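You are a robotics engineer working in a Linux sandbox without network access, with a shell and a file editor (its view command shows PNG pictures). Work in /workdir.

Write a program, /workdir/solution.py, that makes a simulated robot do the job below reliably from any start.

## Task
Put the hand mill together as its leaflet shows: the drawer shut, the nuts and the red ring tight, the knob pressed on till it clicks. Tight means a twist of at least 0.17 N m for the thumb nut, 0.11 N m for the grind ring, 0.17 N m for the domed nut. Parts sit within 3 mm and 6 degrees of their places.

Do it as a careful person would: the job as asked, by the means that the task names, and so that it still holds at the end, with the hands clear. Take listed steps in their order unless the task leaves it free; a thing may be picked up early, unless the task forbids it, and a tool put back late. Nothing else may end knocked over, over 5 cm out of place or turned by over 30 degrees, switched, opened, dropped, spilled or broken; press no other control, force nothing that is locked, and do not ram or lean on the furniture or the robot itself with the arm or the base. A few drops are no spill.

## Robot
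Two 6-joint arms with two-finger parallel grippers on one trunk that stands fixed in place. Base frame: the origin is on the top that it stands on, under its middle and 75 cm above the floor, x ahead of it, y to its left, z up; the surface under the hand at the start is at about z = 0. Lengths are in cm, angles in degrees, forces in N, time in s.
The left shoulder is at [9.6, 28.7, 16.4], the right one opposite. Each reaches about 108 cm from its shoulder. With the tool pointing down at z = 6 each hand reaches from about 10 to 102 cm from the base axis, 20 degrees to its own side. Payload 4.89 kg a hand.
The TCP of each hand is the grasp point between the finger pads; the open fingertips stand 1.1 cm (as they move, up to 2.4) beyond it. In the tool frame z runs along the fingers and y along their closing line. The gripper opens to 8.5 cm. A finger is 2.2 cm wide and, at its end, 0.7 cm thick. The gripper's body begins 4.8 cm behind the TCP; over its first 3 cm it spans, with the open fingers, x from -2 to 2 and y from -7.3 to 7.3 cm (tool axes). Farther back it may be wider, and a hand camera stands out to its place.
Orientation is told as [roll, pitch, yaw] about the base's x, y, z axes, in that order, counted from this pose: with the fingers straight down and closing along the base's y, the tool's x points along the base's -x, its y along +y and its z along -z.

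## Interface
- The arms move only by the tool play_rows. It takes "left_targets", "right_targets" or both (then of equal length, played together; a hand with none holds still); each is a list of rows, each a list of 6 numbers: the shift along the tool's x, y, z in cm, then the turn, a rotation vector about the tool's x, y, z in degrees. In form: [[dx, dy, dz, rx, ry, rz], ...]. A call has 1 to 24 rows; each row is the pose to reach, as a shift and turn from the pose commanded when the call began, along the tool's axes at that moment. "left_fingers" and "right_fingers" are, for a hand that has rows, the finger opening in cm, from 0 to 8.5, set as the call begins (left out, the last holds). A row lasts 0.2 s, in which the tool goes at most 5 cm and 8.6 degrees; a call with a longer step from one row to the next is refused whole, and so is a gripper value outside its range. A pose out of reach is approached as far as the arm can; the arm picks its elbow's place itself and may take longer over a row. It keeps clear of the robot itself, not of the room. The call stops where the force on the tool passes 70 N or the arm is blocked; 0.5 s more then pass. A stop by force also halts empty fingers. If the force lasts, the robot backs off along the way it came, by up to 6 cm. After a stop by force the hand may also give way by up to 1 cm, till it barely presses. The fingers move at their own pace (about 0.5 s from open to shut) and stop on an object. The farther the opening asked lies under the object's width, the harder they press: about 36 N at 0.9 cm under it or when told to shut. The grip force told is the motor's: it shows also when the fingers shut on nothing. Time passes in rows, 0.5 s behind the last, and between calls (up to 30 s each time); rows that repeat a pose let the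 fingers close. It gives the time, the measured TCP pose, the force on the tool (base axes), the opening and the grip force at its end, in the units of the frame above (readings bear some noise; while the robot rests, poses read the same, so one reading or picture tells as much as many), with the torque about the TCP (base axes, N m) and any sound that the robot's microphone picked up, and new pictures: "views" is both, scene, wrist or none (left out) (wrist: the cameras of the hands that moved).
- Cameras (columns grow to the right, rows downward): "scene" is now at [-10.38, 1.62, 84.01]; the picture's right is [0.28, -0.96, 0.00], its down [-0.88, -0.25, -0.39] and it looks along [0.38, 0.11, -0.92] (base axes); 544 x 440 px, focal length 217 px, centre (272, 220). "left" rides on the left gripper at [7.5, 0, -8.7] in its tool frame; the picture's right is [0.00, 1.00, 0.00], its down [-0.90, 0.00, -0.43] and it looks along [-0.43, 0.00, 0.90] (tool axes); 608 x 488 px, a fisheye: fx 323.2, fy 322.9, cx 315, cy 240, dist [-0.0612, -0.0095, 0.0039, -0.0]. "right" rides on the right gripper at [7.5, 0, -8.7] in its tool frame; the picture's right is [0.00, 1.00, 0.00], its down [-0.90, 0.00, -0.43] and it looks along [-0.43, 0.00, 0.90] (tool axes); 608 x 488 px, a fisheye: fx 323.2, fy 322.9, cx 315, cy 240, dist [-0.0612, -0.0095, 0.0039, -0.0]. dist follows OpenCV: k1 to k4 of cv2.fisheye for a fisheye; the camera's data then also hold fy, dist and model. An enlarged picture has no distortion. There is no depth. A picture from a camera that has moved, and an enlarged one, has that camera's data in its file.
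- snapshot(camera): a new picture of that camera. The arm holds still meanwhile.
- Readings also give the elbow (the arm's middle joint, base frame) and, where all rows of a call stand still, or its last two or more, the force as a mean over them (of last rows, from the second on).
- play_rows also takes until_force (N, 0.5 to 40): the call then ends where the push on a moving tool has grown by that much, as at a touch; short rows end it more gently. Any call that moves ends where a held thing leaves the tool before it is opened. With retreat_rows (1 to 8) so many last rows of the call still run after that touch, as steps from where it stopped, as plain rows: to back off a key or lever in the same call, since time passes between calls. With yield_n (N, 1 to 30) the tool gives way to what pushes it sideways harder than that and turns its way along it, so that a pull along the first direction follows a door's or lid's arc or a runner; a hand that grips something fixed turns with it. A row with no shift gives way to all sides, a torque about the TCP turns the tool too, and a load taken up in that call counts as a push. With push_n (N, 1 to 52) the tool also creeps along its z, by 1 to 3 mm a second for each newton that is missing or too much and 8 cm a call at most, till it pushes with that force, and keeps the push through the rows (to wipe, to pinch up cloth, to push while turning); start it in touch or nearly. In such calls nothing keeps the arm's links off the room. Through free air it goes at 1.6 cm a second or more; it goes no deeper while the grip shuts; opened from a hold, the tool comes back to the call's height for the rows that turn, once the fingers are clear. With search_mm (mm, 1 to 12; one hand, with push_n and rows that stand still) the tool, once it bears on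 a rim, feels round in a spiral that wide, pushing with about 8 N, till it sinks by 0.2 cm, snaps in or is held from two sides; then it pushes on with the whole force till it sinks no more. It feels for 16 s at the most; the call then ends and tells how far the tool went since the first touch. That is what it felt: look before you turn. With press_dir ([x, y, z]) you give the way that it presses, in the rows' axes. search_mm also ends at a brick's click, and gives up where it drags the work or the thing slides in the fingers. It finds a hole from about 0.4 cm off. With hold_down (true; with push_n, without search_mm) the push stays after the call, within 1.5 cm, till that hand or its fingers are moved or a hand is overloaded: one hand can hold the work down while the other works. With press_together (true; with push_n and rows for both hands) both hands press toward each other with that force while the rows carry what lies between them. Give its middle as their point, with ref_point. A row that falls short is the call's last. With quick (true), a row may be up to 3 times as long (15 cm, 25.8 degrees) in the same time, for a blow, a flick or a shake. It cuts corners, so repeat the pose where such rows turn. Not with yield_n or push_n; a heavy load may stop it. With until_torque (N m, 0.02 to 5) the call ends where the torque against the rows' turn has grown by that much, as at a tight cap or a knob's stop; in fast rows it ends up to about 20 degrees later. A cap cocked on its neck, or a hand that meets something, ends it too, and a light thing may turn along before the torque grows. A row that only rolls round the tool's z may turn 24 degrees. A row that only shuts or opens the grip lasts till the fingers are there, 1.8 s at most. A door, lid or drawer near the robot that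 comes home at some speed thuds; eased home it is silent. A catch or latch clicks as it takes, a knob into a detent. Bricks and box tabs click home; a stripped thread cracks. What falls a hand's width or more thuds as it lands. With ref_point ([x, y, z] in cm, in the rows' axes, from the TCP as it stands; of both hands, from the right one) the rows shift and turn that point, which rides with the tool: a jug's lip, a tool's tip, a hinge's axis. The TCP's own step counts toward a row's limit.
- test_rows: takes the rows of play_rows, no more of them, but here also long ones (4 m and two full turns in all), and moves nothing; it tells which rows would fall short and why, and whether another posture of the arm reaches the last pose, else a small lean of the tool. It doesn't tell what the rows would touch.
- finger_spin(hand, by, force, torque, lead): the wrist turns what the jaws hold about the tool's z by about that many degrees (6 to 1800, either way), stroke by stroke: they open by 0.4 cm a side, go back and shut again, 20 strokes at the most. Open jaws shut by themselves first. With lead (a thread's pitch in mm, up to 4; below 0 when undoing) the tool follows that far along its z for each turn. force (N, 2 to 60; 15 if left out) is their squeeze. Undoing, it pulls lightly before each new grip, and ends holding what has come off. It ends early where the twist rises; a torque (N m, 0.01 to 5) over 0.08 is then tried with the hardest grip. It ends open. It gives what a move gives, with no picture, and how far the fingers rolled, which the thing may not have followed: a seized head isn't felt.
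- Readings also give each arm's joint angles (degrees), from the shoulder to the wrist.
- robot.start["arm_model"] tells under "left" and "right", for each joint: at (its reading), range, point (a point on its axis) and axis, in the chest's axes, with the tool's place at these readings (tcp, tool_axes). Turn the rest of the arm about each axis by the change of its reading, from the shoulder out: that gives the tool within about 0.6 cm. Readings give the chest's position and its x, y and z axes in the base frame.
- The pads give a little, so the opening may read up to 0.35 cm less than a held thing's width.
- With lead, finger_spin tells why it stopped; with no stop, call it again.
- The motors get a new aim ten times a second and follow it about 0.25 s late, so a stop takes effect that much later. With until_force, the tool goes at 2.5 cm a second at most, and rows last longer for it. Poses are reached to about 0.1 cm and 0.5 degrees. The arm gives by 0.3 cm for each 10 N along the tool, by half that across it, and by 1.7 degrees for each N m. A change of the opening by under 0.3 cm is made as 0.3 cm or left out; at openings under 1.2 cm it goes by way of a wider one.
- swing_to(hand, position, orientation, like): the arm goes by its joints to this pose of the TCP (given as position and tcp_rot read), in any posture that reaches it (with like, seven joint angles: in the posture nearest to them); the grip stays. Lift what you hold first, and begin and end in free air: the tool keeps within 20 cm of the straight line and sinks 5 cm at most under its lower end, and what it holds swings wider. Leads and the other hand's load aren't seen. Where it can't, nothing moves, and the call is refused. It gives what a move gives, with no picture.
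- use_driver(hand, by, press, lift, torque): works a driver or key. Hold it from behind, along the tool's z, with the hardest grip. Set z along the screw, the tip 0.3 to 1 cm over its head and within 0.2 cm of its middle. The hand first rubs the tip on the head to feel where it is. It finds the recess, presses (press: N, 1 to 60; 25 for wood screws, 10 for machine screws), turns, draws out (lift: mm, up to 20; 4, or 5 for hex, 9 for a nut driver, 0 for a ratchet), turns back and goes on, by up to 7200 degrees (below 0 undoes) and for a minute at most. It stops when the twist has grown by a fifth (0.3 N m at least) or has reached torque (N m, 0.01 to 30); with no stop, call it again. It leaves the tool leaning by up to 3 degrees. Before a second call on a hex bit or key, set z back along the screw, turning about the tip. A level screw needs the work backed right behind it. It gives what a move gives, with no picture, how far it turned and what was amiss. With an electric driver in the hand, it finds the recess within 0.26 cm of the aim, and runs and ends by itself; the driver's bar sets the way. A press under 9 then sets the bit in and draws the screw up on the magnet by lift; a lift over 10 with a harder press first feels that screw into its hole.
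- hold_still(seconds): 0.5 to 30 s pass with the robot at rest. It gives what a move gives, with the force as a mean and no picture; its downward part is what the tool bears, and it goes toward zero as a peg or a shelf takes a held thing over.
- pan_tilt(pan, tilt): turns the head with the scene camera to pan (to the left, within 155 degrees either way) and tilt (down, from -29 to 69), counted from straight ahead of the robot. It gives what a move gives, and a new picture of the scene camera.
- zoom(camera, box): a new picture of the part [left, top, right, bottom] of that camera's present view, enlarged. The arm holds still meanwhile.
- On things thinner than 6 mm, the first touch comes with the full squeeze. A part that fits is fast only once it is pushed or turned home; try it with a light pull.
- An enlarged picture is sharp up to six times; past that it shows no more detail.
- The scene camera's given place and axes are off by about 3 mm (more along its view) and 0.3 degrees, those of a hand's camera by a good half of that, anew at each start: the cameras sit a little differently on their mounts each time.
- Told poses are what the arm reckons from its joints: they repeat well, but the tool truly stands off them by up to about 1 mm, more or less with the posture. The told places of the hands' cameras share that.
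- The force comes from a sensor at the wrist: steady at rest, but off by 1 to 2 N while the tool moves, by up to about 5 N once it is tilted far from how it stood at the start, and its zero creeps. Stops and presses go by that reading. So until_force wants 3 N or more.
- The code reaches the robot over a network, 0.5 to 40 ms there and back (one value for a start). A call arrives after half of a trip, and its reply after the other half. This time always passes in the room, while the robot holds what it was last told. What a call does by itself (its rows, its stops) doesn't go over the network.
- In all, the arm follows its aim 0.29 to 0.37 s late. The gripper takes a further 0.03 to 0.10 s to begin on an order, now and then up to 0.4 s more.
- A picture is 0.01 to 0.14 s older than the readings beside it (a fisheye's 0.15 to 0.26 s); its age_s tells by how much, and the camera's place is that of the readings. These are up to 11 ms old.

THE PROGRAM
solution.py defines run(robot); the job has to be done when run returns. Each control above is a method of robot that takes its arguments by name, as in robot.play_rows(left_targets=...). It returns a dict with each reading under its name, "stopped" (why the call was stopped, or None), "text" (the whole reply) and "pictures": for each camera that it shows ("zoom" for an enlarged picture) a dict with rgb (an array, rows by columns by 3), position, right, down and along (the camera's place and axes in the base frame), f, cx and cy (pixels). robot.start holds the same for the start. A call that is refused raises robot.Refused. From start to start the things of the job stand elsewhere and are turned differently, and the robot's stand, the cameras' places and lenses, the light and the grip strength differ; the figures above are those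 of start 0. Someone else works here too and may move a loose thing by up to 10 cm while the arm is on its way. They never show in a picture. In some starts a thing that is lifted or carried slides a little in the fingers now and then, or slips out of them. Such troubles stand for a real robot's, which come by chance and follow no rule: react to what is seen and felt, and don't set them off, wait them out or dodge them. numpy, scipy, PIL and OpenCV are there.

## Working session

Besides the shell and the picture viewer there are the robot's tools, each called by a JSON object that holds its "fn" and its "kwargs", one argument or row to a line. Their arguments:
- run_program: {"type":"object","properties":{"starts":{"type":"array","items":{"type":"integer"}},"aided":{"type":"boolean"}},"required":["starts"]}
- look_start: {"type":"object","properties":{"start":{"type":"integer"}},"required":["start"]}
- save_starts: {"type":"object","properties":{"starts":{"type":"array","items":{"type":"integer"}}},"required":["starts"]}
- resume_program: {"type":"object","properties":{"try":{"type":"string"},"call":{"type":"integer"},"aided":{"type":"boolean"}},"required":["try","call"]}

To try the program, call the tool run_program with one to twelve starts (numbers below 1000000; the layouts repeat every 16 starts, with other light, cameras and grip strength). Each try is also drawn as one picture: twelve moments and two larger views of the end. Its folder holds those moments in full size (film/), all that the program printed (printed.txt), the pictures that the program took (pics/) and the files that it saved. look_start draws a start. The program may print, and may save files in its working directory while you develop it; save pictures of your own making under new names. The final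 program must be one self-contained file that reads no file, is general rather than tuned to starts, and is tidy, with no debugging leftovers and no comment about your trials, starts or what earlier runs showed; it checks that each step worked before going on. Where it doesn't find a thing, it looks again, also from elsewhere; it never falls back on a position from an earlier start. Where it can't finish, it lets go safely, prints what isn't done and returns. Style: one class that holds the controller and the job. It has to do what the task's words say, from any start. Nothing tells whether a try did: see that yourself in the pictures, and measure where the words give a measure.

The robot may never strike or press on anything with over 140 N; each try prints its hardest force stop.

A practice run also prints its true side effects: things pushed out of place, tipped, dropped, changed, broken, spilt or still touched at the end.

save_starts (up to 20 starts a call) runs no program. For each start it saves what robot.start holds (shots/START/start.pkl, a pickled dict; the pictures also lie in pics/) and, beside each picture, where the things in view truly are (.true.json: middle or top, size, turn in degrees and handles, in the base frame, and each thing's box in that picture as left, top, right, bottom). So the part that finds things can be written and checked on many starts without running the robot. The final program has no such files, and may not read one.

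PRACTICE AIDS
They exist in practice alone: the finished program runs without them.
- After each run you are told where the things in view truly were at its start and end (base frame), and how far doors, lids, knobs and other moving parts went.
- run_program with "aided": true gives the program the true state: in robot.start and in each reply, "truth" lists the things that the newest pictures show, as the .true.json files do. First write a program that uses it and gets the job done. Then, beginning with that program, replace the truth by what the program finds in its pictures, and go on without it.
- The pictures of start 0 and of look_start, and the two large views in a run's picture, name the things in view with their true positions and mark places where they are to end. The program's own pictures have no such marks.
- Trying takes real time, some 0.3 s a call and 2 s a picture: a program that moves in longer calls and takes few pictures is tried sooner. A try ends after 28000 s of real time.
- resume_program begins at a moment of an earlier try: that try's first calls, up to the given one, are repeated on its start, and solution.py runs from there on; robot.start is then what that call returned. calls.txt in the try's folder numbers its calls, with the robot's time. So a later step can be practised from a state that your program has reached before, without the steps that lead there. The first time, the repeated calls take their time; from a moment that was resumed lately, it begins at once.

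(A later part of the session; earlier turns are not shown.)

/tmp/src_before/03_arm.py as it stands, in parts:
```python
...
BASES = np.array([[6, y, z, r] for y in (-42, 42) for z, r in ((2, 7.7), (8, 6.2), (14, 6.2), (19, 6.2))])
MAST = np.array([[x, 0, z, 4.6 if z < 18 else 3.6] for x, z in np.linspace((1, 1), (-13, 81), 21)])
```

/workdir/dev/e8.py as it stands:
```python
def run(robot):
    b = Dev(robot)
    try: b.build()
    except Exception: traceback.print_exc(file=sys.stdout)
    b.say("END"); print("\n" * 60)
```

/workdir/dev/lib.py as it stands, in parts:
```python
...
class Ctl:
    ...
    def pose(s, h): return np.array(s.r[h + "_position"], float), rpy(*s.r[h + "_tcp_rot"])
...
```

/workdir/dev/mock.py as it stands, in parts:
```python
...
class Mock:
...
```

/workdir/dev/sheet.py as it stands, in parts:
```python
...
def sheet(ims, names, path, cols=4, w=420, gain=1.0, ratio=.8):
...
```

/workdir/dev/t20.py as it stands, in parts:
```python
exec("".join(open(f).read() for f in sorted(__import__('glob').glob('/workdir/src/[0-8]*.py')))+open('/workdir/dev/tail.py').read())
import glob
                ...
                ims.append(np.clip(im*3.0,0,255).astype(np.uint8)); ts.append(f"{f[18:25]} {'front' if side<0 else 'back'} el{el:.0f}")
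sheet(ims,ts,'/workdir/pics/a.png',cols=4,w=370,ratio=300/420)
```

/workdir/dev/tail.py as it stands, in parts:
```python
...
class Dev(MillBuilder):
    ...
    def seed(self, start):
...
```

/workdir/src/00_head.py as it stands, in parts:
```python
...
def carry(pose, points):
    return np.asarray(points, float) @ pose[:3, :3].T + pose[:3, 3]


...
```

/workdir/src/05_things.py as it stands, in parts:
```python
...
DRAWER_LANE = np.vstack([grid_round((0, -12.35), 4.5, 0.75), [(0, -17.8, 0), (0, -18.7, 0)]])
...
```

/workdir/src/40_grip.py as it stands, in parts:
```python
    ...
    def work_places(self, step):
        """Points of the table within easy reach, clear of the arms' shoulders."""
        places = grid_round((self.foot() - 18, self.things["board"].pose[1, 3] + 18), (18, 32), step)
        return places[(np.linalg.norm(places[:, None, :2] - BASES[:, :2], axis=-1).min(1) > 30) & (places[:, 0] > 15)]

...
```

{"fn": "run_program", "kwargs": {
  "starts": [0],
  "aided": true
}}

```text
start 0: the program ran to its end; ended at 1424 s after 630 calls; force stops 0; side effects: none; picture: runs/035_start0/film.png
truly, at the start (base frame, cm): mill case middle [32.0, 9.6, 6.9], turned -90.0 degrees; grounds drawer middle [14.9, 19.7, 1.9], turned 104.0 degrees; mill spindle middle [40.3, -19.5, 6.8], turned -90.0 degrees; cone burr middle [47.2, 18.5, 0.9], turned -140.0 degrees; ring burr middle [37.9, 22.3, 0.9], turned 6.0 degrees; bean hopper middle [17.6, 33.6, 2.1], turned 178.0 degrees; bearing bridge middle [30.9, 36.1, 0.9], turned 14.0 degrees; mill spring middle [33.9, -5.8, 2.0], turned 103.0 degrees; mill crank middle [46.4, -14.7, 1.1], turned 82.0 degrees; thumb nut middle [43.5, 3.4, 0.7], turned 156.0 degrees; grind ring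 middle [21.1, -12.1, 0.7], turned -67.0 degrees; domed nut middle [51.6, -1.8, 0.9], turned 15.0 degrees; crank knob middle [28.8, -26.1, 1.5], turned 108.0 degrees; dispenser tap leaflet middle [64.2, -50.0, 13.3], turned -90.0 degrees; hand mill leaflet middle [64.2, 13.0, 13.3], turned -90.0 degrees; pizza box lid flap middle [38.5, 58.5, 0.2], turned to 0.0 degrees (shut 90.0, open 0.0)
truly, at the end (base frame, cm): mill case middle [31.8, 10.2, 6.9], turned -99.0 degrees; grounds drawer middle [30.6, 10.4, 2.9], turned -99.0 degrees; mill spindle middle [31.8, 10.1, 11.8], turned -98.0 degrees; cone burr middle [31.8, 10.1, 7.5], turned -132.0 degrees; ring burr middle [31.8, 10.1, 7.5], turned -9.0 degrees; bean hopper middle [31.9, 10.1, 9.7], turned 157.0 degrees; bearing bridge middle [31.8, 10.2, 12.7], turned 82.0 degrees; mill spring middle [31.8, 10.2, 14.7], turned 115.0 degrees; spring collar middle [31.8, 10.1, 15.7], turned -121.0 degrees; mill crank middle [31.2, 6.5, 17.2], turned -98.0 degrees; thumb nut middle [32.6, 15.4, 13.3], turned 160.0 degrees; thumb nut middle [31.0, 4.9, 13.3], turned -13.0 degrees; grind ring middle [31.8, 10.2, 13.4], turned -43.0 degrees; domed nut middle [31.8, 10.1, 17.9], turned -41.0 degrees; crank knob middle [30.7, 2.6, 18.3], turned 163.0 degrees
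truly, parts that move: pizza box lid flap turns from 90 (shut) to 0 (open) degrees: 0 at the start, 0 to 0 on the way, 0 at the end
.01 -0.13  0.  ] yaw -160 tilt 0
#600 1375s/959 crank crank [31.83 10.21 16.24 y-58.6 t0.3] share 0.68 moved [ 0.04 -0.1  -0.01] [ 0.12  0.23 -5.29] | true err [ 0.07 -0.09 -0.03] yaw -59 tilt 0
#604 1382s/967 lowered knob -0.40 [35.8, 3.71, 19.78] [-0.1, 0.2, 36.6] F [0.0, -0.3, 1.2] T [-0.08, -0.07, 0.0] o 2.75 35.7
#605 1383s/969 press [35.81, 3.7, 19.69] [0.0, 0.2, 36.6] F [-0.4, -0.4, 2.4] T [0.03, -0.08, 0.0] o 2.75 35.9
#606 1384s/971 press [35.82, 3.7, 19.62] [0.0, 0.2, 36.6] F [-0.6, 0.4, 3.1] T [-0.01, -0.07, 0.0] o 2.75 36.2
#607 1385s/973 press [35.82, 3.71, 19.58] [0.0, 0.2, 36.6] F [-0.6, 0.8, 3.2] T [-0.03, -0.03, 0.0] o 2.75 35.4
#608 1386s/975 press [35.83, 3.69, 19.49] [0.0, 0.2, 36.6] F [-0.6, 0.1, 4.7] T [0.09, -0.01, -0.01] o 2.75 35.7
#609 1387s/977 press [35.82, 3.69, 19.4] [-0.1, 0.2, 36.6] F [0.0, -0.6, 5.8] T [0.1, -0.08, 0.01] o 2.75 36.2
#610 1388s/979 press [35.82, 3.69, 19.31] [-0.1, 0.2, 36.6] F [1.0, -1.9, 7.6] T [-0.01, 0.03, 0.01] o 2.75 36.1
#611 1389s/981 press [35.85, 3.67, 19.26] [0.0, 0.2, 36.6] F [-1.1, 0.2, 8.7] T [0.14, -0.02, 0.01] o 2.75 36.0
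#612 1390s/982 press [35.81, 3.66, 19.23] [-0.1, 0.2, 36.6] F [0.8, -2.1, 10.6] T [0.05, -0.06, 0.01] o 2.75 35.7
#613 1391s/984 press [35.85, 3.69, 19.17] [-0.1, 0.2, 36.6] F [0.3, -1.5, 12.6] T [0.04, 0.03, 0.02] o 2.75 36.0
#614 1392s/986 press [35.83, 3.67, 19.13] [-0.1, 0.1, 36.6] F [1.1, -2.1, 13.2] T [0.08, -0.02, 0.0] o 2.75 35.5
#615 1393s/988 press [35.87, 3.64, 19.05] [-0.2, 0.1, 36.6] F [1.2, -1.4, 13.6] T [0.03, -0.05, 0.0] o 2.75 35.7
#616 1394s/990 press [35.85, 3.63, 18.95] [-0.3, 0.1, 36.6] F [1.1, -1.8, 14.8] T [-0.02, -0.09, 0.0] o 2.72 35.7
  NOTE 617 heard: snap
#617 1396s/992 press [35.9, 3.56, 18.8] [-0.5, 0.1, 36.5] F [3.4, -4.7, 12.7] T [-0.05, -0.08, -0.03] o 2.72 35.6 heard: snap
#620 1401s/1000 STEP 18 set the crank along the bridge
#626 1415s/1006 STEP 19 see that the drawer is shut
#628 1420s/1009 mill case [31.80 10.25 0.02 y-98.4 t0.0] share 0.73 moved [ 0.05 -0.02  0.02] [-0.01 -0.01  0.02] | true err [ 0.   -0.05  0.02] yaw -99 tilt 0
#628 1420s/1009 tip spindle [31.79 10.26 5.41 y36.4 t0.4] share 0.00 moved [0. 0. 0.] [-0.  0. -0.] | true err [-0.03 -0.14 -0.01] yaw -98 tilt 0
#629 1420s/1010 drawer gap drawer [31.52 10.29 1.00 y-98.4 t0.0] share 0.18 moved [-0.  0.  0.] [ 0. -0. -0.] | true err [-0.03 -0.02  0.01] yaw -99 tilt 0
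The hand mill is put together.
#630 1424s/1011 END
```

View /workdir/runs/035_start0/film.png

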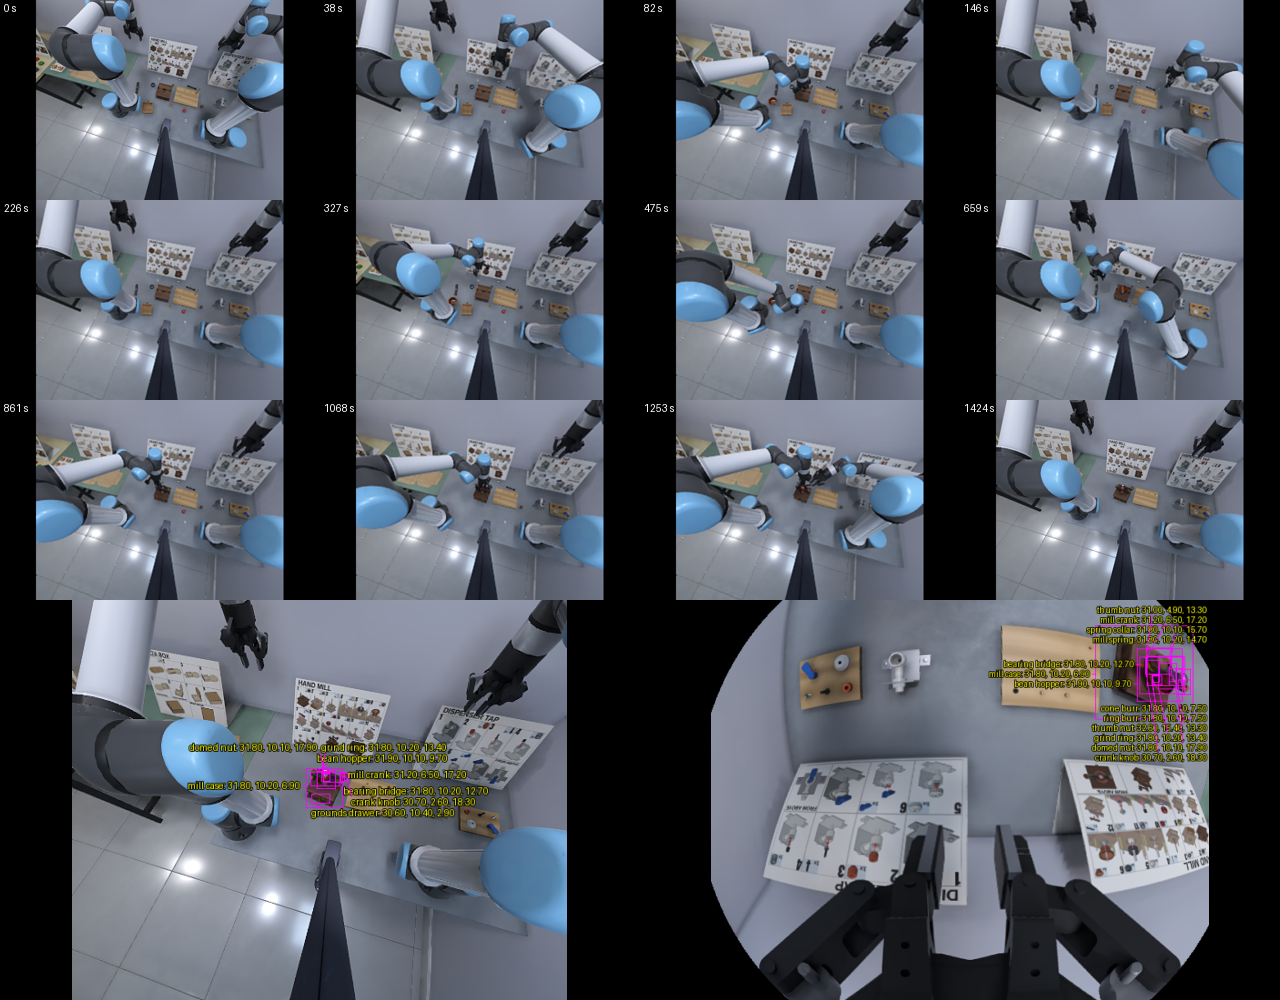

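```bash
cd /workdir; cat /tmp/t18.txt | cut -c1-330; grep -v "stroke\| press \|candidates" runs/035_start0/printed.txt | cut -c1-190 | head -150
```

```text
L5 [35.20 12.70 0.00 y23.0 t0.0] ['no room for drawer or cage'] -> 1 [35.03 11.00 0.00 y158.0 t0.0] left 0.0 ['drawer or cage'] crank 45 53s
L9 [31.60 11.00 0.00 y-93.0 t0.0] ['no room for drawer or cage'] NO SPOT ['drawer or cage', 'drawer or cage', 'drawer or cage', 'bridge', 'bridge'] crank 45 157s
L12 [21.10 30.30 0.00 y144.0 t0.0] [] NO SPOT ['drawer or cage', 'drawer or cage'] crank 0 7s
L14 [38.60 22.30 0.00 y-174.0 t0.0] ['no room for first nut'] NO SPOT ['first nut', 'first nut', 'first nut', 'first nut', 'first nut', 'drawer or cage', 'first nut', 'first nut', 'drawer or cage', 'first nut', 'drawer or cage', 'first nut', 'first nut', 'first nut', 'drawer or cage', 'first nut', 'first nut', 'first nut', 'draw
L7 [26.90 24.40 0.00 y122.0 t0.0] [] -> 0 [27.53 20.00 0.00 y122.0 t0.0] right 0.0 [] crank -135 31s
Traceback (most recent call last):
  File "/workdir/dev/t18.py", line 9, in <module>
    for h in HANDS: b.park(h)
                    ~~~~~~^^^
  File "<string>", line 713, in park
  File "<string>", line 684, in travel
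RuntimeError: the right hand has no clear way
#0 0s/0 STEP 0 find the workplace
#5 6s/5 wide case [31.90 9.49 0.01 y-89.3 t0.0] share 0.00 moved [0. 0. 0.] [0. 0. 0.] | true err [0.1  0.11 0.03] yaw -90 tilt 0
#5 6s/6 wide board [34.95 -11.51 -0.00 y-90.4 t0.0] share 0.00 moved [0. 0. 0.] [ 0. -0.  0.] 
#5 6s/6 wide leaflet [62.05 12.93 13.21 y-0.2 t60.0] share 0.00 moved [0. 0. 0.] [-0.  0. -0.] 
#15 27s/16 quarters [1.38 1.01 0.64 0.51]
#15 27s/16 calibrated case [31.97 9.62 0.06 y-89.4 t0.0] share 0.64 moved [0.07 0.13 0.06] [-0.01  0.02 -0.17] | true err [ 0.03 -0.03 -0.02] yaw -90 tilt 0
#29 64s/30 quarters [1.31 0.98 0.59 0.47]
#29 64s/30 calibrated case [32.07 9.64 -0.02 y-89.5 t0.0] share 0.59 moved [ 0.1   0.01 -0.08] [ 0.01 -0.04 -0.1 ] | true err [-0.07 -0.04  0.06] yaw -90 tilt 0
#32 75s/34 openness [0.38 0.44 0.08] case [32.07 9.64 -0.02 y-89.5 t0.0] share 0.00 moved [0. 0. 0.] [-0. -0. -0.] | true err [-0.07 -0.04  0.06] yaw -90 tilt 0
#35 84s/38 openness [0.03 0.12 0.18] case [32.07 9.64 -0.02 y90.5 t0.0] share 0.00 moved [0. 0. 0.] [ -0.06  -0.   180.  ] | true err [-0.07 -0.04  0.06] yaw -90 tilt 0
#35 84s/38 STEP 1 find the parts
#54 142s/59 stands [34.88 -11.44 0.01 y-89.9 t0.0] [ 0.08 -0.02]
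#59 155s/64 judge spindle 2 r [40.41 -19.48 0.39 y-107.0 t0.1] score 0.79 lead 1.00 colour 0.02 | true err [-0.11 -0.02  0.01] yaw -90 tilt 0
#65 172s/75 judge drawer 2 l [13.93 19.47 0.01 y104.3 t0.0] score 1.19 lead 1.00 colour 0.27 | true err [ 0.09  0.   -0.  ] yaw 104 tilt 0
#70 185s/83 judge hopper 2 l [17.47 33.61 0.01 y-17.3 t0.0] score 1.05 lead 0.68 colour 0.33 | true err [ 0.13 -0.01 -0.01] yaw 178 tilt 0
#76 202s/92 judge ring 2 l [21.09 -12.05 0.01 y0.1 t0.0] score 1.08 lead 0.30 colour 0.40 | true err [ 0.01 -0.05 -0.01] yaw -67 tilt 0
#81 218s/102 judge bridge 2 l [30.79 36.09 0.05 y-165.6 t0.0] score 1.10 lead 0.53 colour 0.59 | true err [ 0.11  0.01 -0.05] yaw 14 tilt 0
#87 237s/114 judge crank 2 r [46.01 -18.24 -0.00 y82.0 t0.0] score 1.28 lead 0.46 colour 0.53 | true err [-0.12 -0.07  0.  ] yaw 82 tilt 0
#92 253s/122 judge burr 2 r [37.99 22.37 -0.02 y11.4 t0.0] score 0.95 lead 0.48 colour 0.46 | true err [-0.09 -0.07  0.02] yaw 6 tilt 0
#97 270s/131 judge knob 2 r [28.88 -26.06 0.00 y19.5 t0.0] score 1.10 lead 0.29 colour 0.34 | true err [-0.08 -0.04 -0.  ] yaw 108 tilt 0
#102 284s/138 judge first nut 2 r [22.72 0.69 -0.01 y-167.5 t0.0] score 1.09 lead 0.53 colour 0.35 | true err [-0.02 -0.09  0.01] yaw 12 tilt 0
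#106 292s/147 judge second nut 2 r [43.56 3.45 0.01 y28.5 t0.0] score 0.94 lead 0.47 colour 0.29 | true err [-0.06 -0.05 -0.01] yaw 156 tilt 0
#112 310s/156 judge collar 2 l [12.57 -14.91 0.01 y34.3 t0.0] score 1.10 lead 0.61 colour 0.35 | true err [ 0.03  0.01 -0.02] yaw -154 tilt 0
#118 327s/165 judge cone 2 l [47.13 18.56 0.02 y-82.3 t0.0] score 0.93 lead 0.65 colour 0.34 | true err [ 0.07 -0.06 -0.02] yaw -140 tilt 0
#123 340s/173 judge dome 2 l [51.54 -1.76 0.00 y16.3 t0.0] score 0.78 lead 0.12 colour 0.25 | true err [ 0.06 -0.04  0.05] yaw 15 tilt 0
#125 345s/176 judge dome 3 l [51.57 -1.74 0.00 y76.8 t0.0] score 0.83 lead 0.33 colour 0.27 | true err [ 0.03 -0.06  0.05] yaw 15 tilt 0
#131 361s/184 judge dome 2 r [34.55 -37.22 1.57 y-88.0 t142.8] score 0.41 lead 0.08 colour 0.44 | true err [17.56 35.44  0.01] yaw 15 tilt 0
#136 374s/193 judge dome 2 r [43.59 -16.98 1.64 y89.2 t102.5] score 0.30 lead 0.28 colour 0.02 | true err [ 7.18 15.19 -0.55] yaw 15 tilt 0
#140 383s/199 judge dome 2 r [54.45 -31.12 1.18 y90.1 t74.1] score 0.62 lead 0.33 colour -0.00 | true err [-3.67 29.32 -0.51] yaw 15 tilt 0
#145 397s/207 judge spring 2 r [33.96 -5.72 1.40 y-153.3 t0.0] score 1.36 lead 0.47 colour 0.33 | true err [-0.06 -0.08 -0.  ] yaw 103 tilt 0
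#145 397s/207 STEP 2 make room
#145 397s/226 STEP 3 put the drawer in
#145 397s/230 plan drawer left lean 0 [17.72 15.98 4.86 y14.3 t180.0] [24.03 13.89 5.93 y-179.5 t180.0]
#149 436s/240 last look drawer [13.87 19.48 -0.01 y104.3 t0.0] share 0.74 moved [-0.06  0.01 -0.02] [ 0.03 -0.   -0.06] | true err [ 0.16 -0.    0.02] yaw 104 tilt 0
#155 445s/244 in hand drawer [13.81 19.52 6.52 y104.0 t0.5] share 0.71 moved [ 0.09 -0.02 -0.01] [ 0.04 -0.34  0.09] | true err [ 0.1  -0.03 -0.01] yaw 104 tilt 0
#158 453s/249 mill case [32.10 9.65 0.00 y-89.4 t0.0] share 0.67 moved [0.03 0.02 0.02] [-0.    0.02  0.1 ] | true err [-0.1  -0.05  0.04] yaw -90 tilt 0
#160 456s/252 in hand drawer [20.10 9.48 1.05 y-89.1 t0.2] share 0.72 moved [-0.    0.01  0.04] [-0.04 -0.13  0.06] | true err [0.   0.03 0.06] yaw -89 tilt 0
#162 462s/255 drawer in [24.16, 13.89, 6.04] [-0.1, 0.4, 1.0] F [-1.3, 0.9, -0.9] T [-0.1, -0.17, -0.01] o 0.4 32.1
#164 466s/256 STEP 4 shut the drawer
#166 468s/258 mill case [32.03 9.62 0.04 y-89.4 t0.0] share 0.71 moved [-0.07 -0.03  0.04] [-0.   -0.    0.06] | true err [-0.03 -0.02  0.  ] yaw -90 tilt 0
#167 468s/259 drawer gap drawer [26.95 9.56 1.02 y-89.4 t0.0] share 0.50 moved [ 0.05  0.01 -0.16] [ 0.1   0.07 -0.29] | true err [-0.05  0.05 -0.01] yaw -89 tilt 0
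#170 477s/264 pushed [23.39, 9.53, 4.57] [0.1, -19.7, 0.6] F [-5.0, 0.7, -0.1] T [-0.08, -0.05, -0.04] o 0.0 25.9
#173 481s/266 mill case [32.23 9.65 0.04 y-89.3 t0.0] share 0.67 moved [0.2  0.04 0.  ] [0.   0.   0.13] | true err [-0.03 -0.05 -0.  ] yaw -89 tilt 0
#174 481s/267 drawer gap drawer [31.95 9.65 1.02 y-89.3 t0.0] share 0.31 moved [ 0.  0. -0.] [0. 0. 0.] | true err [-0.05 -0.04 -0.01] yaw -89 tilt 0
#174 481s/267 STEP 5 put the spindle in
#174 481s/268 plan spindle right lean 0 cost 0.0 [40.40 -19.48 10.90 y-167.0 t179.9] [32.23 9.65 15.95 y-134.3 t180.0]
#177 489s/272 last look spindle [40.39 -19.46 0.38 y-107.0 t0.1] share 0.61 moved [-0.02  0.02 -0.  ] [ 0.05 -0.02 -0.  ] | true err [-0.08 -0.03  0.02] yaw -90 tilt 0
#183 498s/277 in hand spindle [40.36 -19.44 6.96 y12.9 t0.3] share 0.73 moved [ 0.09 -0.01  0.  ] [-0.03 -0.02  0.  ] | true err [-0.06 -0.03 -0.06] yaw -90 tilt 0
#185 501s/280 mill case [32.22 9.61 0.01 y-89.3 t0.0] share 0.81 moved [-0.01 -0.04 -0.04] [ 0.    0.01 -0.08] | true err [-0.02 -0.01  0.03] yaw -89 tilt 0
#186 501s/281 in hand spindle [34.31 11.76 8.36 y46.1 t0.2] share 0.78 moved [0. 0. 0.] [-0.02 -0.04  0.  ] | true err [-0.03 -0.07 -0.06] yaw -57 tilt 0
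#190 507s/285 lowered spindle -0.02 [32.27, 9.72, 15.89] [0.0, 0.2, 45.5] F [1.1, 0.1, 0.2] T [-0.04, 0.15, 0.0] o 1.01 35.7
#192 510s/286 STEP 6 put the cone in
#192 510s/288 plan cone left lean 30 cost 1.525 [47.70 18.12 2.82 y142.7 t150.0] [32.94 9.62 9.90 y-179.3 t150.0]
#195 520s/293 last look cone [47.16 18.49 0.02 y-82.3 t0.0] share 0.67 moved [ 0.03 -0.07  0.  ] [-0. -0. -0.] | true err [ 0.04  0.01 -0.02] yaw -140 tilt 0
#201 528s/299 in hand cone [47.10 18.51 6.53 y-37.4 t0.1] share 0.58 moved [ 0.03 -0.01 -0.02] [-0.   -0.01  0.  ] | true err [ 0.   -0.01 -0.03] yaw -140 tilt 0
#203 531s/301 mill case [32.19 9.60 0.06 y-89.3 t0.0] share 0.73 moved [-0.03 -0.01  0.05] [-0.   -0.02  0.03] | true err [ 0.01 -0.   -0.02] yaw -89 tilt 0
#203 531s/301 tip spindle [32.15 9.61 5.45 y45.5 t0.1] share 0.76 moved [-0. -0.  0.] [ 0.    0.07 -0.  ] | true err [ 0.04 -0.01 -0.05] yaw -57 tilt 0
#204 531s/302 in hand cone [41.23 9.72 20.16 y0.7 t0.2] share 0.66 moved [ 0.01 -0.   -0.02] [-0.   -0.01 -0.  ] | true err [ 0.07 -0.02 -0.06] yaw -102 tilt 0
#210 550s/312 lowered cone -0.48 [32.95, 9.63, 9.48] [-0.2, 29.9, 0.6] F [0.4, 0.2, 0.4] T [0.01, -0.05, 0.01] o 2.72 35.6
#212 559s/316 STEP 7 put the burr in
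#212 559s/321 plan burr left lean 30 cost 1.525 [38.61 22.50 3.09 y-168.6 t150.0] [32.82 9.61 9.86 y-179.3 t150.0]
#214 567s/324 last look burr [37.93 22.31 -0.01 y11.4 t0.0] share 0.60 moved [-0.06 -0.06  0.  ] [ 0. -0. -0.] | true err [-0.03 -0.01  0.01] yaw 6 tilt 0
#220 575s/328 in hand burr [37.85 22.26 6.58 y11.4 t0.3] share 0.89 moved [ 0.1  -0.02 -0.08] [-0.   -0.25  0.  ] | true err [ 0.05 -0.06 -0.08] yaw 6 tilt 0
#222 578s/330 mill case [32.09 9.45 0.03 y-89.5 t0.0] share 0.72 moved [-0.1  -0.15 -0.03] [-0.01  0.01 -0.18] | true err [0.11 0.14 0.01] yaw -89 tilt 0
#222 578s/330 tip spindle [32.06 9.46 5.42 y45.3 t0.5] share 0.74 moved [-0.   -0.01 -0.  ] [-0.37  0.22 -0.  ] | true err [ 0.11  0.1  -0.02] yaw -57 tilt 0
#223 578s/331 in hand burr [41.19 9.59 20.20 y0.8 t0.7] share 0.92 moved [ 0.02 -0.   -0.02] [-0.    0.39  0.  ] | true err [-0.    0.01 -0.1 ] yaw -5 tilt 1
#229 596s/338 lowered burr 0.41 [32.89, 9.59, 10.14] [0.1, 29.9, 0.8] F [0.9, 1.4, -1.4] T [0.05, -0.08, 0.0] o 4.16 35.5
#230 603s/345 felt [32.57, 10.3, 9.69] [0.0, 30.0, 1.9] F [-3.5, -0.4, 8.8] T [0.02, 0.01, 0.0] o 4.16 35.4 the left tool went since the first touch: [-0.3, 0.73, -0.03]
#232 605s/347 lowered burr -0.03 [32.58, 10.32, 9.7] [-0.2, 30.1, 1.8] F [-2.8, -6.2, 3.3] T [0.01, 0.0, -0.02] o 4.16 35.6
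#234 610s/349 STEP 8 put the hopper in
#234 610s/351 plan hopper left lean 30 cost 0.0 [17.49 33.58 3.78 y132.7 t150.0] [32.11 9.42 11.40 y120.5 t150.0]
#236 616s/353 last look hopper [17.52 33.57 0.02 y-17.3 t0.0] share 0.90 moved [ 0.05 -0.04  0.01] [-0. -0.  0.] | true err [ 0.08  0.03 -0.02] yaw 178 tilt 0
#242 624s/357 in hand hopper [17.49 33.69 6.57 y-47.1 t0.2] share 0.86 moved [ 0.1  -0.02 -0.02] [ 0.    0.09 -0.  ] | true err [ 0.11  0.02 -0.07] yaw 178 tilt 0
#244 628s/360 mill case [31.79 10.16 0.05 y-92.4 t0.0] share 0.77 moved [-0.3   0.7   0.02] [ 0.   -0.01 -2.93] | true err [ 0.01  0.04 -0.01] yaw -93 tilt 0
#244 628s/360 tip spindle [31.77 10.17 5.45 y42.4 t0.2] share 0.68 moved [ 0.02  0.01 -0.  ] [ 0.13 -0.3   0.  ] | true err [ 0.03  0.01 -0.05] yaw -61 tilt 0
#245 628s/360 in hand hopper [36.60 1.65 20.28 y-59.4 t0.2] share 0.90 moved [-0.  0. -0.] [0.   0.07 0.  ] | true err [ 0.01 -0.06 -0.08] yaw 166 tilt 0
#251 646s/368 lowered hopper 0.09 [31.89, 10.11, 11.41] [-0.1, 29.5, -62.9] F [0.1, 0.4, -1.0] T [0.05, -0.03, 0.04] o 7.75 35.5
#253 650s/370 STEP 9 put the bridge in
#253 650s/370 plan bridge right lean 0 cost 1.1 [30.79 36.09 2.72 y-165.6 t180.0] [31.79 10.16 14.52 y-92.4 t180.0]
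#257 661s/374 last look bridge [30.87 36.14 0.05 y-165.6 t0.0] share 0.82 moved [ 0.09  0.05 -0.  ] [-0.    0.01 -0.02] | true err [ 0.02 -0.04 -0.05] yaw 14 tilt 0
#263 669s/378 in hand bridge [30.86 36.11 6.54 y-165.6 t0.2] share 0.89 moved [ 0.05 -0.02  0.04] [-0.01  0.19  0.06] | true err [-0.06 -0.02 -0.04] yaw 14 tilt 0
#265 672s/381 mill case [31.85 10.23 0.00 y-92.5 t0.0] share 0.89 moved [ 0.06  0.08 -0.05] [ 0.01  0.   -0.1 ] | true err [-0.05 -0.03  0.04] yaw -93 tilt 0
#265 672s/381 tip spindle [31.83 10.25 5.39 y42.3 t0.2] share 0.72 moved [-0.  0. -0.] [ 0.32  0.13 -0.  ] | true err [-0.05 -0.04  0.01] yaw -61 tilt 0
#266 672s/381 in hand bridge [32.28 19.19 23.31 y-92.3 t0.3] share 0.85 moved [ 0.   -0.    0.01] [-0.  -0.1 -0. ] | true err [-0.08 -0.08 -0.01] yaw 88 tilt 0
#271 685s/389 lowered bridge 0.06 [31.88, 10.23, 14.58] [0.0, -0.1, 87.7] F [0.4, -0.5, -0.1] T [0.06, 0.03, -0.02] o 2.39 35.6
#273 689s/390 STEP 10 screw the first nut tight
#273 689s/390 plan first nut right lean 0 cost 0.65 [22.72 0.69 2.72 y-92.5 t180.0] [31.62 4.94 15.93 y-92.5 t180.0]
#275 692s/392 last look first nut [22.75 0.67 -0.01 y-167.5 t0.0] share 0.39 moved [ 0.02 -0.02 -0.  ] [ 0. -0. -0.] | true err [-0.05 -0.07  0.01] yaw 12 tilt 0
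#281 700s/395 in hand first nut [22.79 0.63 6.45 y87.5 t0.1] share 0.39 moved [ 0.02 -0.01  0.01] [-0.  0. -0.] | true err [-0.09 -0.03  0.05] yaw 12 tilt 1
#283 702s/397 mill case [31.84 10.27 0.00 y-92.6 t0.0] share 0.62 moved [-0.02  0.03  0.  ] [-0.01  0.   -0.05] | true err [-0.04 -0.07  0.04] yaw -93 tilt 0
#283 702s/397 tip spindle [31.82 10.28 5.40 y42.3 t0.2] share 0.00 moved [0. 0. 0.] [ 0. -0.  0.] | true err [ 0.07 -0.07  0.  ] yaw -61 tilt 0
#284 702s/398 in hand first nut [31.83 7.99 18.74 y87.5 t0.1] share 0.41 moved [ 0.   -0.01  0.  ] [-0. -0. -0.] | true err [-0.03 -0.08 -0.04] yaw 12 tilt 1
#288 708s/401 lowered first nut 0.02 [31.57, 4.93, 15.99] [0.0, -0.1, 87.5] F [-1.2, -0.9, -0.6] T [0.05, -0.19, -0.02] o 2.13 35.6
  STOP 327 play_rows stopped in row 11 (right hand): the torque grew by the amount asked; the commanded pose is now the measured one
#338 835s/506 felt [0.   0.1  0.11 0.13 0.09 0.08 0.13 0.19 0.18 0.28] -0.01
#339 837s/507 tight first nut 6.006904472649697 0.28
#340 838s/507 STEP 11 screw the second nut tight
#340 838s/507 plan second nut left lean 0 cost 0.65 [43.56 3.45 2.73 y118.5 t180.0] [32.07 15.56 15.93 y147.4 t180.0]
#343 850s/511 last look second nut [43.47 3.44 0.01 y28.5 t0.0] share 0.53 moved [-0.09 -0.02  0.  ] [-0. -0. -0.] | true err [ 0.03 -0.04 -0.01] yaw 156 tilt 0
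#349 858s/515 in hand second nut [43.45 3.33 6.54 y-61.6 t0.2] share 0.58 moved [-0.06 -0.    0.  ] [-0.    0.01 -0.  ] | true err [-0.05 -0.03  0.06] yaw 157 tilt 1
#351 860s/517 mill case [31.78 10.20 0.04 y-92.6 t0.0] share 0.81 moved [-0.06 -0.06  0.04] [ 0.   -0.01 -0.06] | true err [ 0.12 -0.1  -0.  ] yaw -93 tilt 0
#351 860s/517 tip spindle [31.76 10.22 5.44 y42.2 t0.1] share 0.68 moved [ 0.01 -0.   -0.  ] [ 0.01 -0.14 -0.  ] | true err [ 0.14 -0.   -0.04] yaw -60 tilt 0
#352 860s/518 in hand second nut [37.06 12.24 15.71 y-32.4 t0.1] share 0.62 moved [-0.   -0.    0.01] [-0.    0.01 -0.  ] | true err [-0.05 -0.04  0.09] yaw -174 tilt 1
#356 866s/523 lowered second nut -0.05 [31.99, 15.55, 15.93] [0.1, -0.1, -32.5] F [-0.2, -0.2, -0.3] T [0.1, -0.06, -0.02] o 2.17 35.9
  STOP 395 play_rows stopped in row 11 (left hand): the torque grew by the amount asked; the commanded pose is now the measured one
#408 984s/629 felt [0.   0.09 0.08 0.13 0.15 0.11 0.07 0.02 0.18 0.2  0.23 0.31] 0.0
#409 986s/630 tight second nut 5.9898290338252185 0.31
#410 988s/630 STEP 12 screw the ring tight
#410 988s/630 plan ring left lean 0 cost 0.8500000000000001 [21.09 -12.05 2.64 y120.1 t180.0] [31.78 10.20 15.77 y147.4 t180.0]
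#412 992s/632 last look ring [21.08 -12.02 0.01 y0.1 t0.0] share 0.73 moved [-0.01  0.03 -0.  ] [0. 0. 0.] | true err [ 0.02 -0.08 -0.01] yaw -67 tilt 0
#418 1000s/637 in hand ring [21.02 -12.07 6.51 y-59.9 t0.1] share 0.68 moved [ 0.01 -0.   -0.02] [ 0.   -0.02  0.  ] | true err [-0.02 -0.03 -0.01] yaw -68 tilt 0
#420 1003s/640 mill case [31.76 10.31 0.04 y-92.7 t0.0] share 0.90 moved [-0.01  0.11 -0.01] [ 0.   0.  -0.1] | true err [ 0.04 -0.01  0.  ] yaw -93 tilt 0
#420 1003s/640 tip spindle [31.75 10.33 5.43 y42.1 t0.5] share 0.65 moved [0. 0. 0.] [ 0.27 -0.24 -0.  ] | true err [ 0.07  0.02 -0.03] yaw -61 tilt 0
#421 1003s/641 in hand ring [36.89 6.94 20.14 y-32.8 t0.4] share 0.72 moved [ 0.01 -0.01 -0.  ] [-0.    0.01 -0.  ] | true err [ 0.11 -0.05  0.06] yaw -41 tilt 0
#426 1014s/649 lowered ring 0.29 [31.79, 10.36, 16.07] [0.0, -0.2, -32.9] F [-0.7, 0.3, -0.8] T [0.0, -0.1, 0.01] o 3.36 35.7
  STOP 427 play_rows stopped in row 2 (left hand): it sank and bears again, or is held from two sides; the commanded pose is now the measured one
#427 1022s/659 felt [31.68, 10.42, 15.73] [-0.1, -0.9, -32.3] F [2.8, -2.9, -2.4] T [0.01, -0.04, 0.01] o 3.36 35.1 the left tool went since the first touch: [-0.1, -0.01, -0.01] stopped in 
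#429 1024s/662 lowered ring -0.06 [31.69, 10.41, 15.72] [0.0, -0.8, -32.3] F [3.0, -2.3, -1.5] T [-0.18, -0.17, -0.01] o 3.36 35.6
  STOP 449 play_rows stopped in row 18 (left hand): the torque grew by the amount asked; the commanded pose is now the measured one
#454 1088s/716 felt [0.   0.17 0.17 0.19] -0.01
#455 1090s/717 tight ring 2.98098310786941 0.19
#456 1091s/718 STEP 13 put the spring on
#456 1091s/719 plan spring right lean 0 cost 0.8500000000000001 [33.96 -5.72 4.06 y-138.3 t180.0] [31.76 10.31 16.79 y-122.7 t180.0]
#459 1099s/722 last look spring [34.00 -5.74 1.40 y-153.3 t0.0] share 0.63 moved [ 0.04 -0.02 -0.  ] [ 0. -0.  0.] | true err [-0.1  -0.06 -0.  ] yaw 103 tilt 0
#465 1107s/726 in hand spring [33.98 -5.74 7.94 y42.0 t0.1] share 0.47 moved [0.03 0.   0.01] [ 0.   -0.01 -0.  ] | true err [-0.08 -0.06  0.06] yaw 104 tilt 2
#467 1110s/728 mill case [31.82 10.20 -0.02 y-98.5 t0.0] share 0.85 moved [ 0.05 -0.11 -0.05] [ 0.    0.   -5.75] | true err [-0.02  0.    0.06] yaw -99 tilt 0
#467 1110s/729 tip spindle [31.81 10.21 5.38 y36.4 t0.4] share 0.70 moved [ 0. -0.  0.] [-0.11  0.54  0.  ] | true err [-0.04 -0.09  0.02] yaw -67 tilt 0
#468 1110s/729 in hand spring [33.40 12.93 20.19 y57.2 t0.3] share 0.55 moved [-0.01 -0.    0.01] [ 0.   -0.01 -0.  ] | true err [-0.1  -0.14  0.01] yaw 119 tilt 1
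#472 1119s/734 lowered spring -0.04 [31.81, 10.23, 16.68] [-0.3, -0.1, 51.3] F [-2.0, -1.0, 0.4] T [0.11, -0.28, -0.02] o 1.52 35.7
#474 1123s/736 STEP 14 put the collar on
#474 1123s/736 plan collar left lean 0 cost 1.1 [12.57 -14.91 2.70 y94.3 t180.0] [31.82 10.20 17.93 y126.5 t180.0]
#478 1135s/740 last look collar [12.60 -14.87 0.01 y34.3 t0.0] share 0.90 moved [0.03 0.04 0.  ] [-0. -0.  0.] | true err [ 0.   -0.03 -0.02] yaw -154 tilt 0
#484 1143s/745 in hand collar [12.60 -14.85 6.49 y-85.5 t0.1] share 0.75 moved [ 0.02 -0.01 -0.01] [-0.   -0.04 -0.  ] | true err [ 0.   -0.05  0.  ] yaw -154 tilt 0
#486 1146s/747 mill case [31.73 10.19 0.04 y-98.4 t0.0] share 0.90 moved [-0.09 -0.01  0.06] [-0.   -0.    0.05] | true err [ 0.07  0.01 -0.  ] yaw -99 tilt 0
#486 1146s/747 tip spindle [31.73 10.21 5.44 y36.4 t0.1] share 0.79 moved [ 0. -0. -0.] [-0.2  -0.16  0.  ] | true err [ 0.06 -0.1  -0.04] yaw -67 tilt 0
#487 1146s/748 in hand collar [35.48 5.41 20.06 y-53.4 t0.4] share 0.83 moved [-0.01 -0.   -0.  ] [-0.   -0.05  0.  ] | true err [ 0.02 -0.01  0.03] yaw -122 tilt 0
#491 1155s/753 lowered collar -0.03 [31.84, 10.16, 17.98] [-0.1, -0.1, -53.5] F [-0.3, 0.0, -0.3] T [0.01, -0.02, 0.01] o 2.2 36.0
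#493 1158s/755 STEP 15 put the crank on
#493 1158s/757 crank yaw 45
#495 1160s/758 mill case [31.73 10.22 0.07 y-98.4 t0.0] share 0.86 moved [0.   0.02 0.02] [-0.   -0.    0.01] | true err [ 0.07 -0.02 -0.03] yaw -99 tilt 0
#495 1160s/758 tip spindle [31.73 10.23 5.46 y36.4 t0.5] share 0.43 moved [0. 0. 0.] [ 0.28 -0.47 -0.  ] | true err [ 0.11 -0.1  -0.06] yaw -67 tilt 0
#499 1166s/762 square [31.75, 10.24, 19.03] [-0.1, 0.1, -53.0] F [-0.6, 0.5, 0.5] T [-0.03, -0.1, 0.0] o 0.72 35.6
#501 1169s/763 plan crank right lean 0 cost 1.1 [46.37 -15.67 2.70 y-98.0 t180.0] [33.28 8.13 19.07 y126.6 t180.0]
#504 1176s/766 last look crank [46.00 -18.27 0.00 y82.0 t0.0] share 0.71 moved [-0.   -0.03  0.  ] [ 0.02 -0.   -0.01] | true err [-0.11 -0.04 -0.  ] yaw 82 tilt 0
#510 1184s/769 in hand crank [46.09 -18.28 6.53 y81.8 t0.1] share 0.66 moved [ 0.02 -0.02  0.  ] [-0.   -0.11 -0.05] | true err [-0.1  -0.04 -0.04] yaw 82 tilt 0
#512 1190s/773 mill case [31.82 10.23 -0.00 y-98.5 t0.0] share 0.87 moved [ 0.08  0.01 -0.07] [ 0.    0.   -0.06] | true err [-0.02 -0.03  0.04] yaw -99 tilt 0
#512 1190s/773 tip spindle [31.81 10.24 5.39 y36.3 t0.2] share 0.73 moved [-0. -0. -0.] [-0.14  0.39  0.  ] | true err [-0.02 -0.02  0.01] yaw -52 tilt 0
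#513 1190s/774 in hand crank [33.61 7.79 20.33 y-53.2 t0.5] share 0.68 moved [ 0.01  0.   -0.01] [0.   0.08 0.05] | true err [-0.   -0.06 -0.01] yaw -53 tilt 1
#517 1197s/778 lowered crank -0.07 [33.43, 8.19, 18.9] [0.1, 0.0, -53.3] F [-1.0, -1.1, 0.4] T [0.15, -0.14, -0.01] o 1.2 36.1
#519 1200s/781 STEP 16 screw the domed nut tight
```

```bash
cd /workdir
cat > dev/map.py <<'E'
exec("".join(open(f).read() for f in sorted(__import__('glob').glob('/workdir/src/[0-8]*.py')))+open('/workdir/dev/tail.py').read())
from mock import Mock
from sheet import sheet
ims=[]
for s in map(int,sys.argv[1:]):
    b=Dev(Mock(globals(),s)); b.seed(s); im=np.full((480,760,3),255,np.uint8)
    px=lambda p:(int((75-p[1])*6),int((70-p[0])*6))
    for p in b.work_places(1.5): cv2.circle(im,px(p),1,(170,220,170),-1)
    for p in b.walls[b.walls[:,2]<13]: cv2.circle(im,px(p),1,(200,200,255),-1)
    for n,t in b.things.items():
        if n=='leaflet': continue
        for so in t.form.solids:
            h=cv2.convexHull(np.array([px(p) for p in carry(t.pose,so.corners)])); cv2.polylines(im,[h],True,(0,0,0))
        cv2.putText(im,n,px(t.pose[:3,3]),0,.4,(200,0,0))
    for p in carry(b.things['case'].pose,DRAWER_LANE): cv2.circle(im,px(p),1,(255,0,255),-1)
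    for c in [*BASES,MAST[0]]: cv2.circle(im,px(c),int(c[3]*6),(0,0,200))
    ims.append(im)
sheet(ims,sys.argv[1:],'/workdir/pics/a.png',cols=2,w=760,ratio=480/760)
E
python dev/map.py 9 12 14 11
```

```text
(no output)
```

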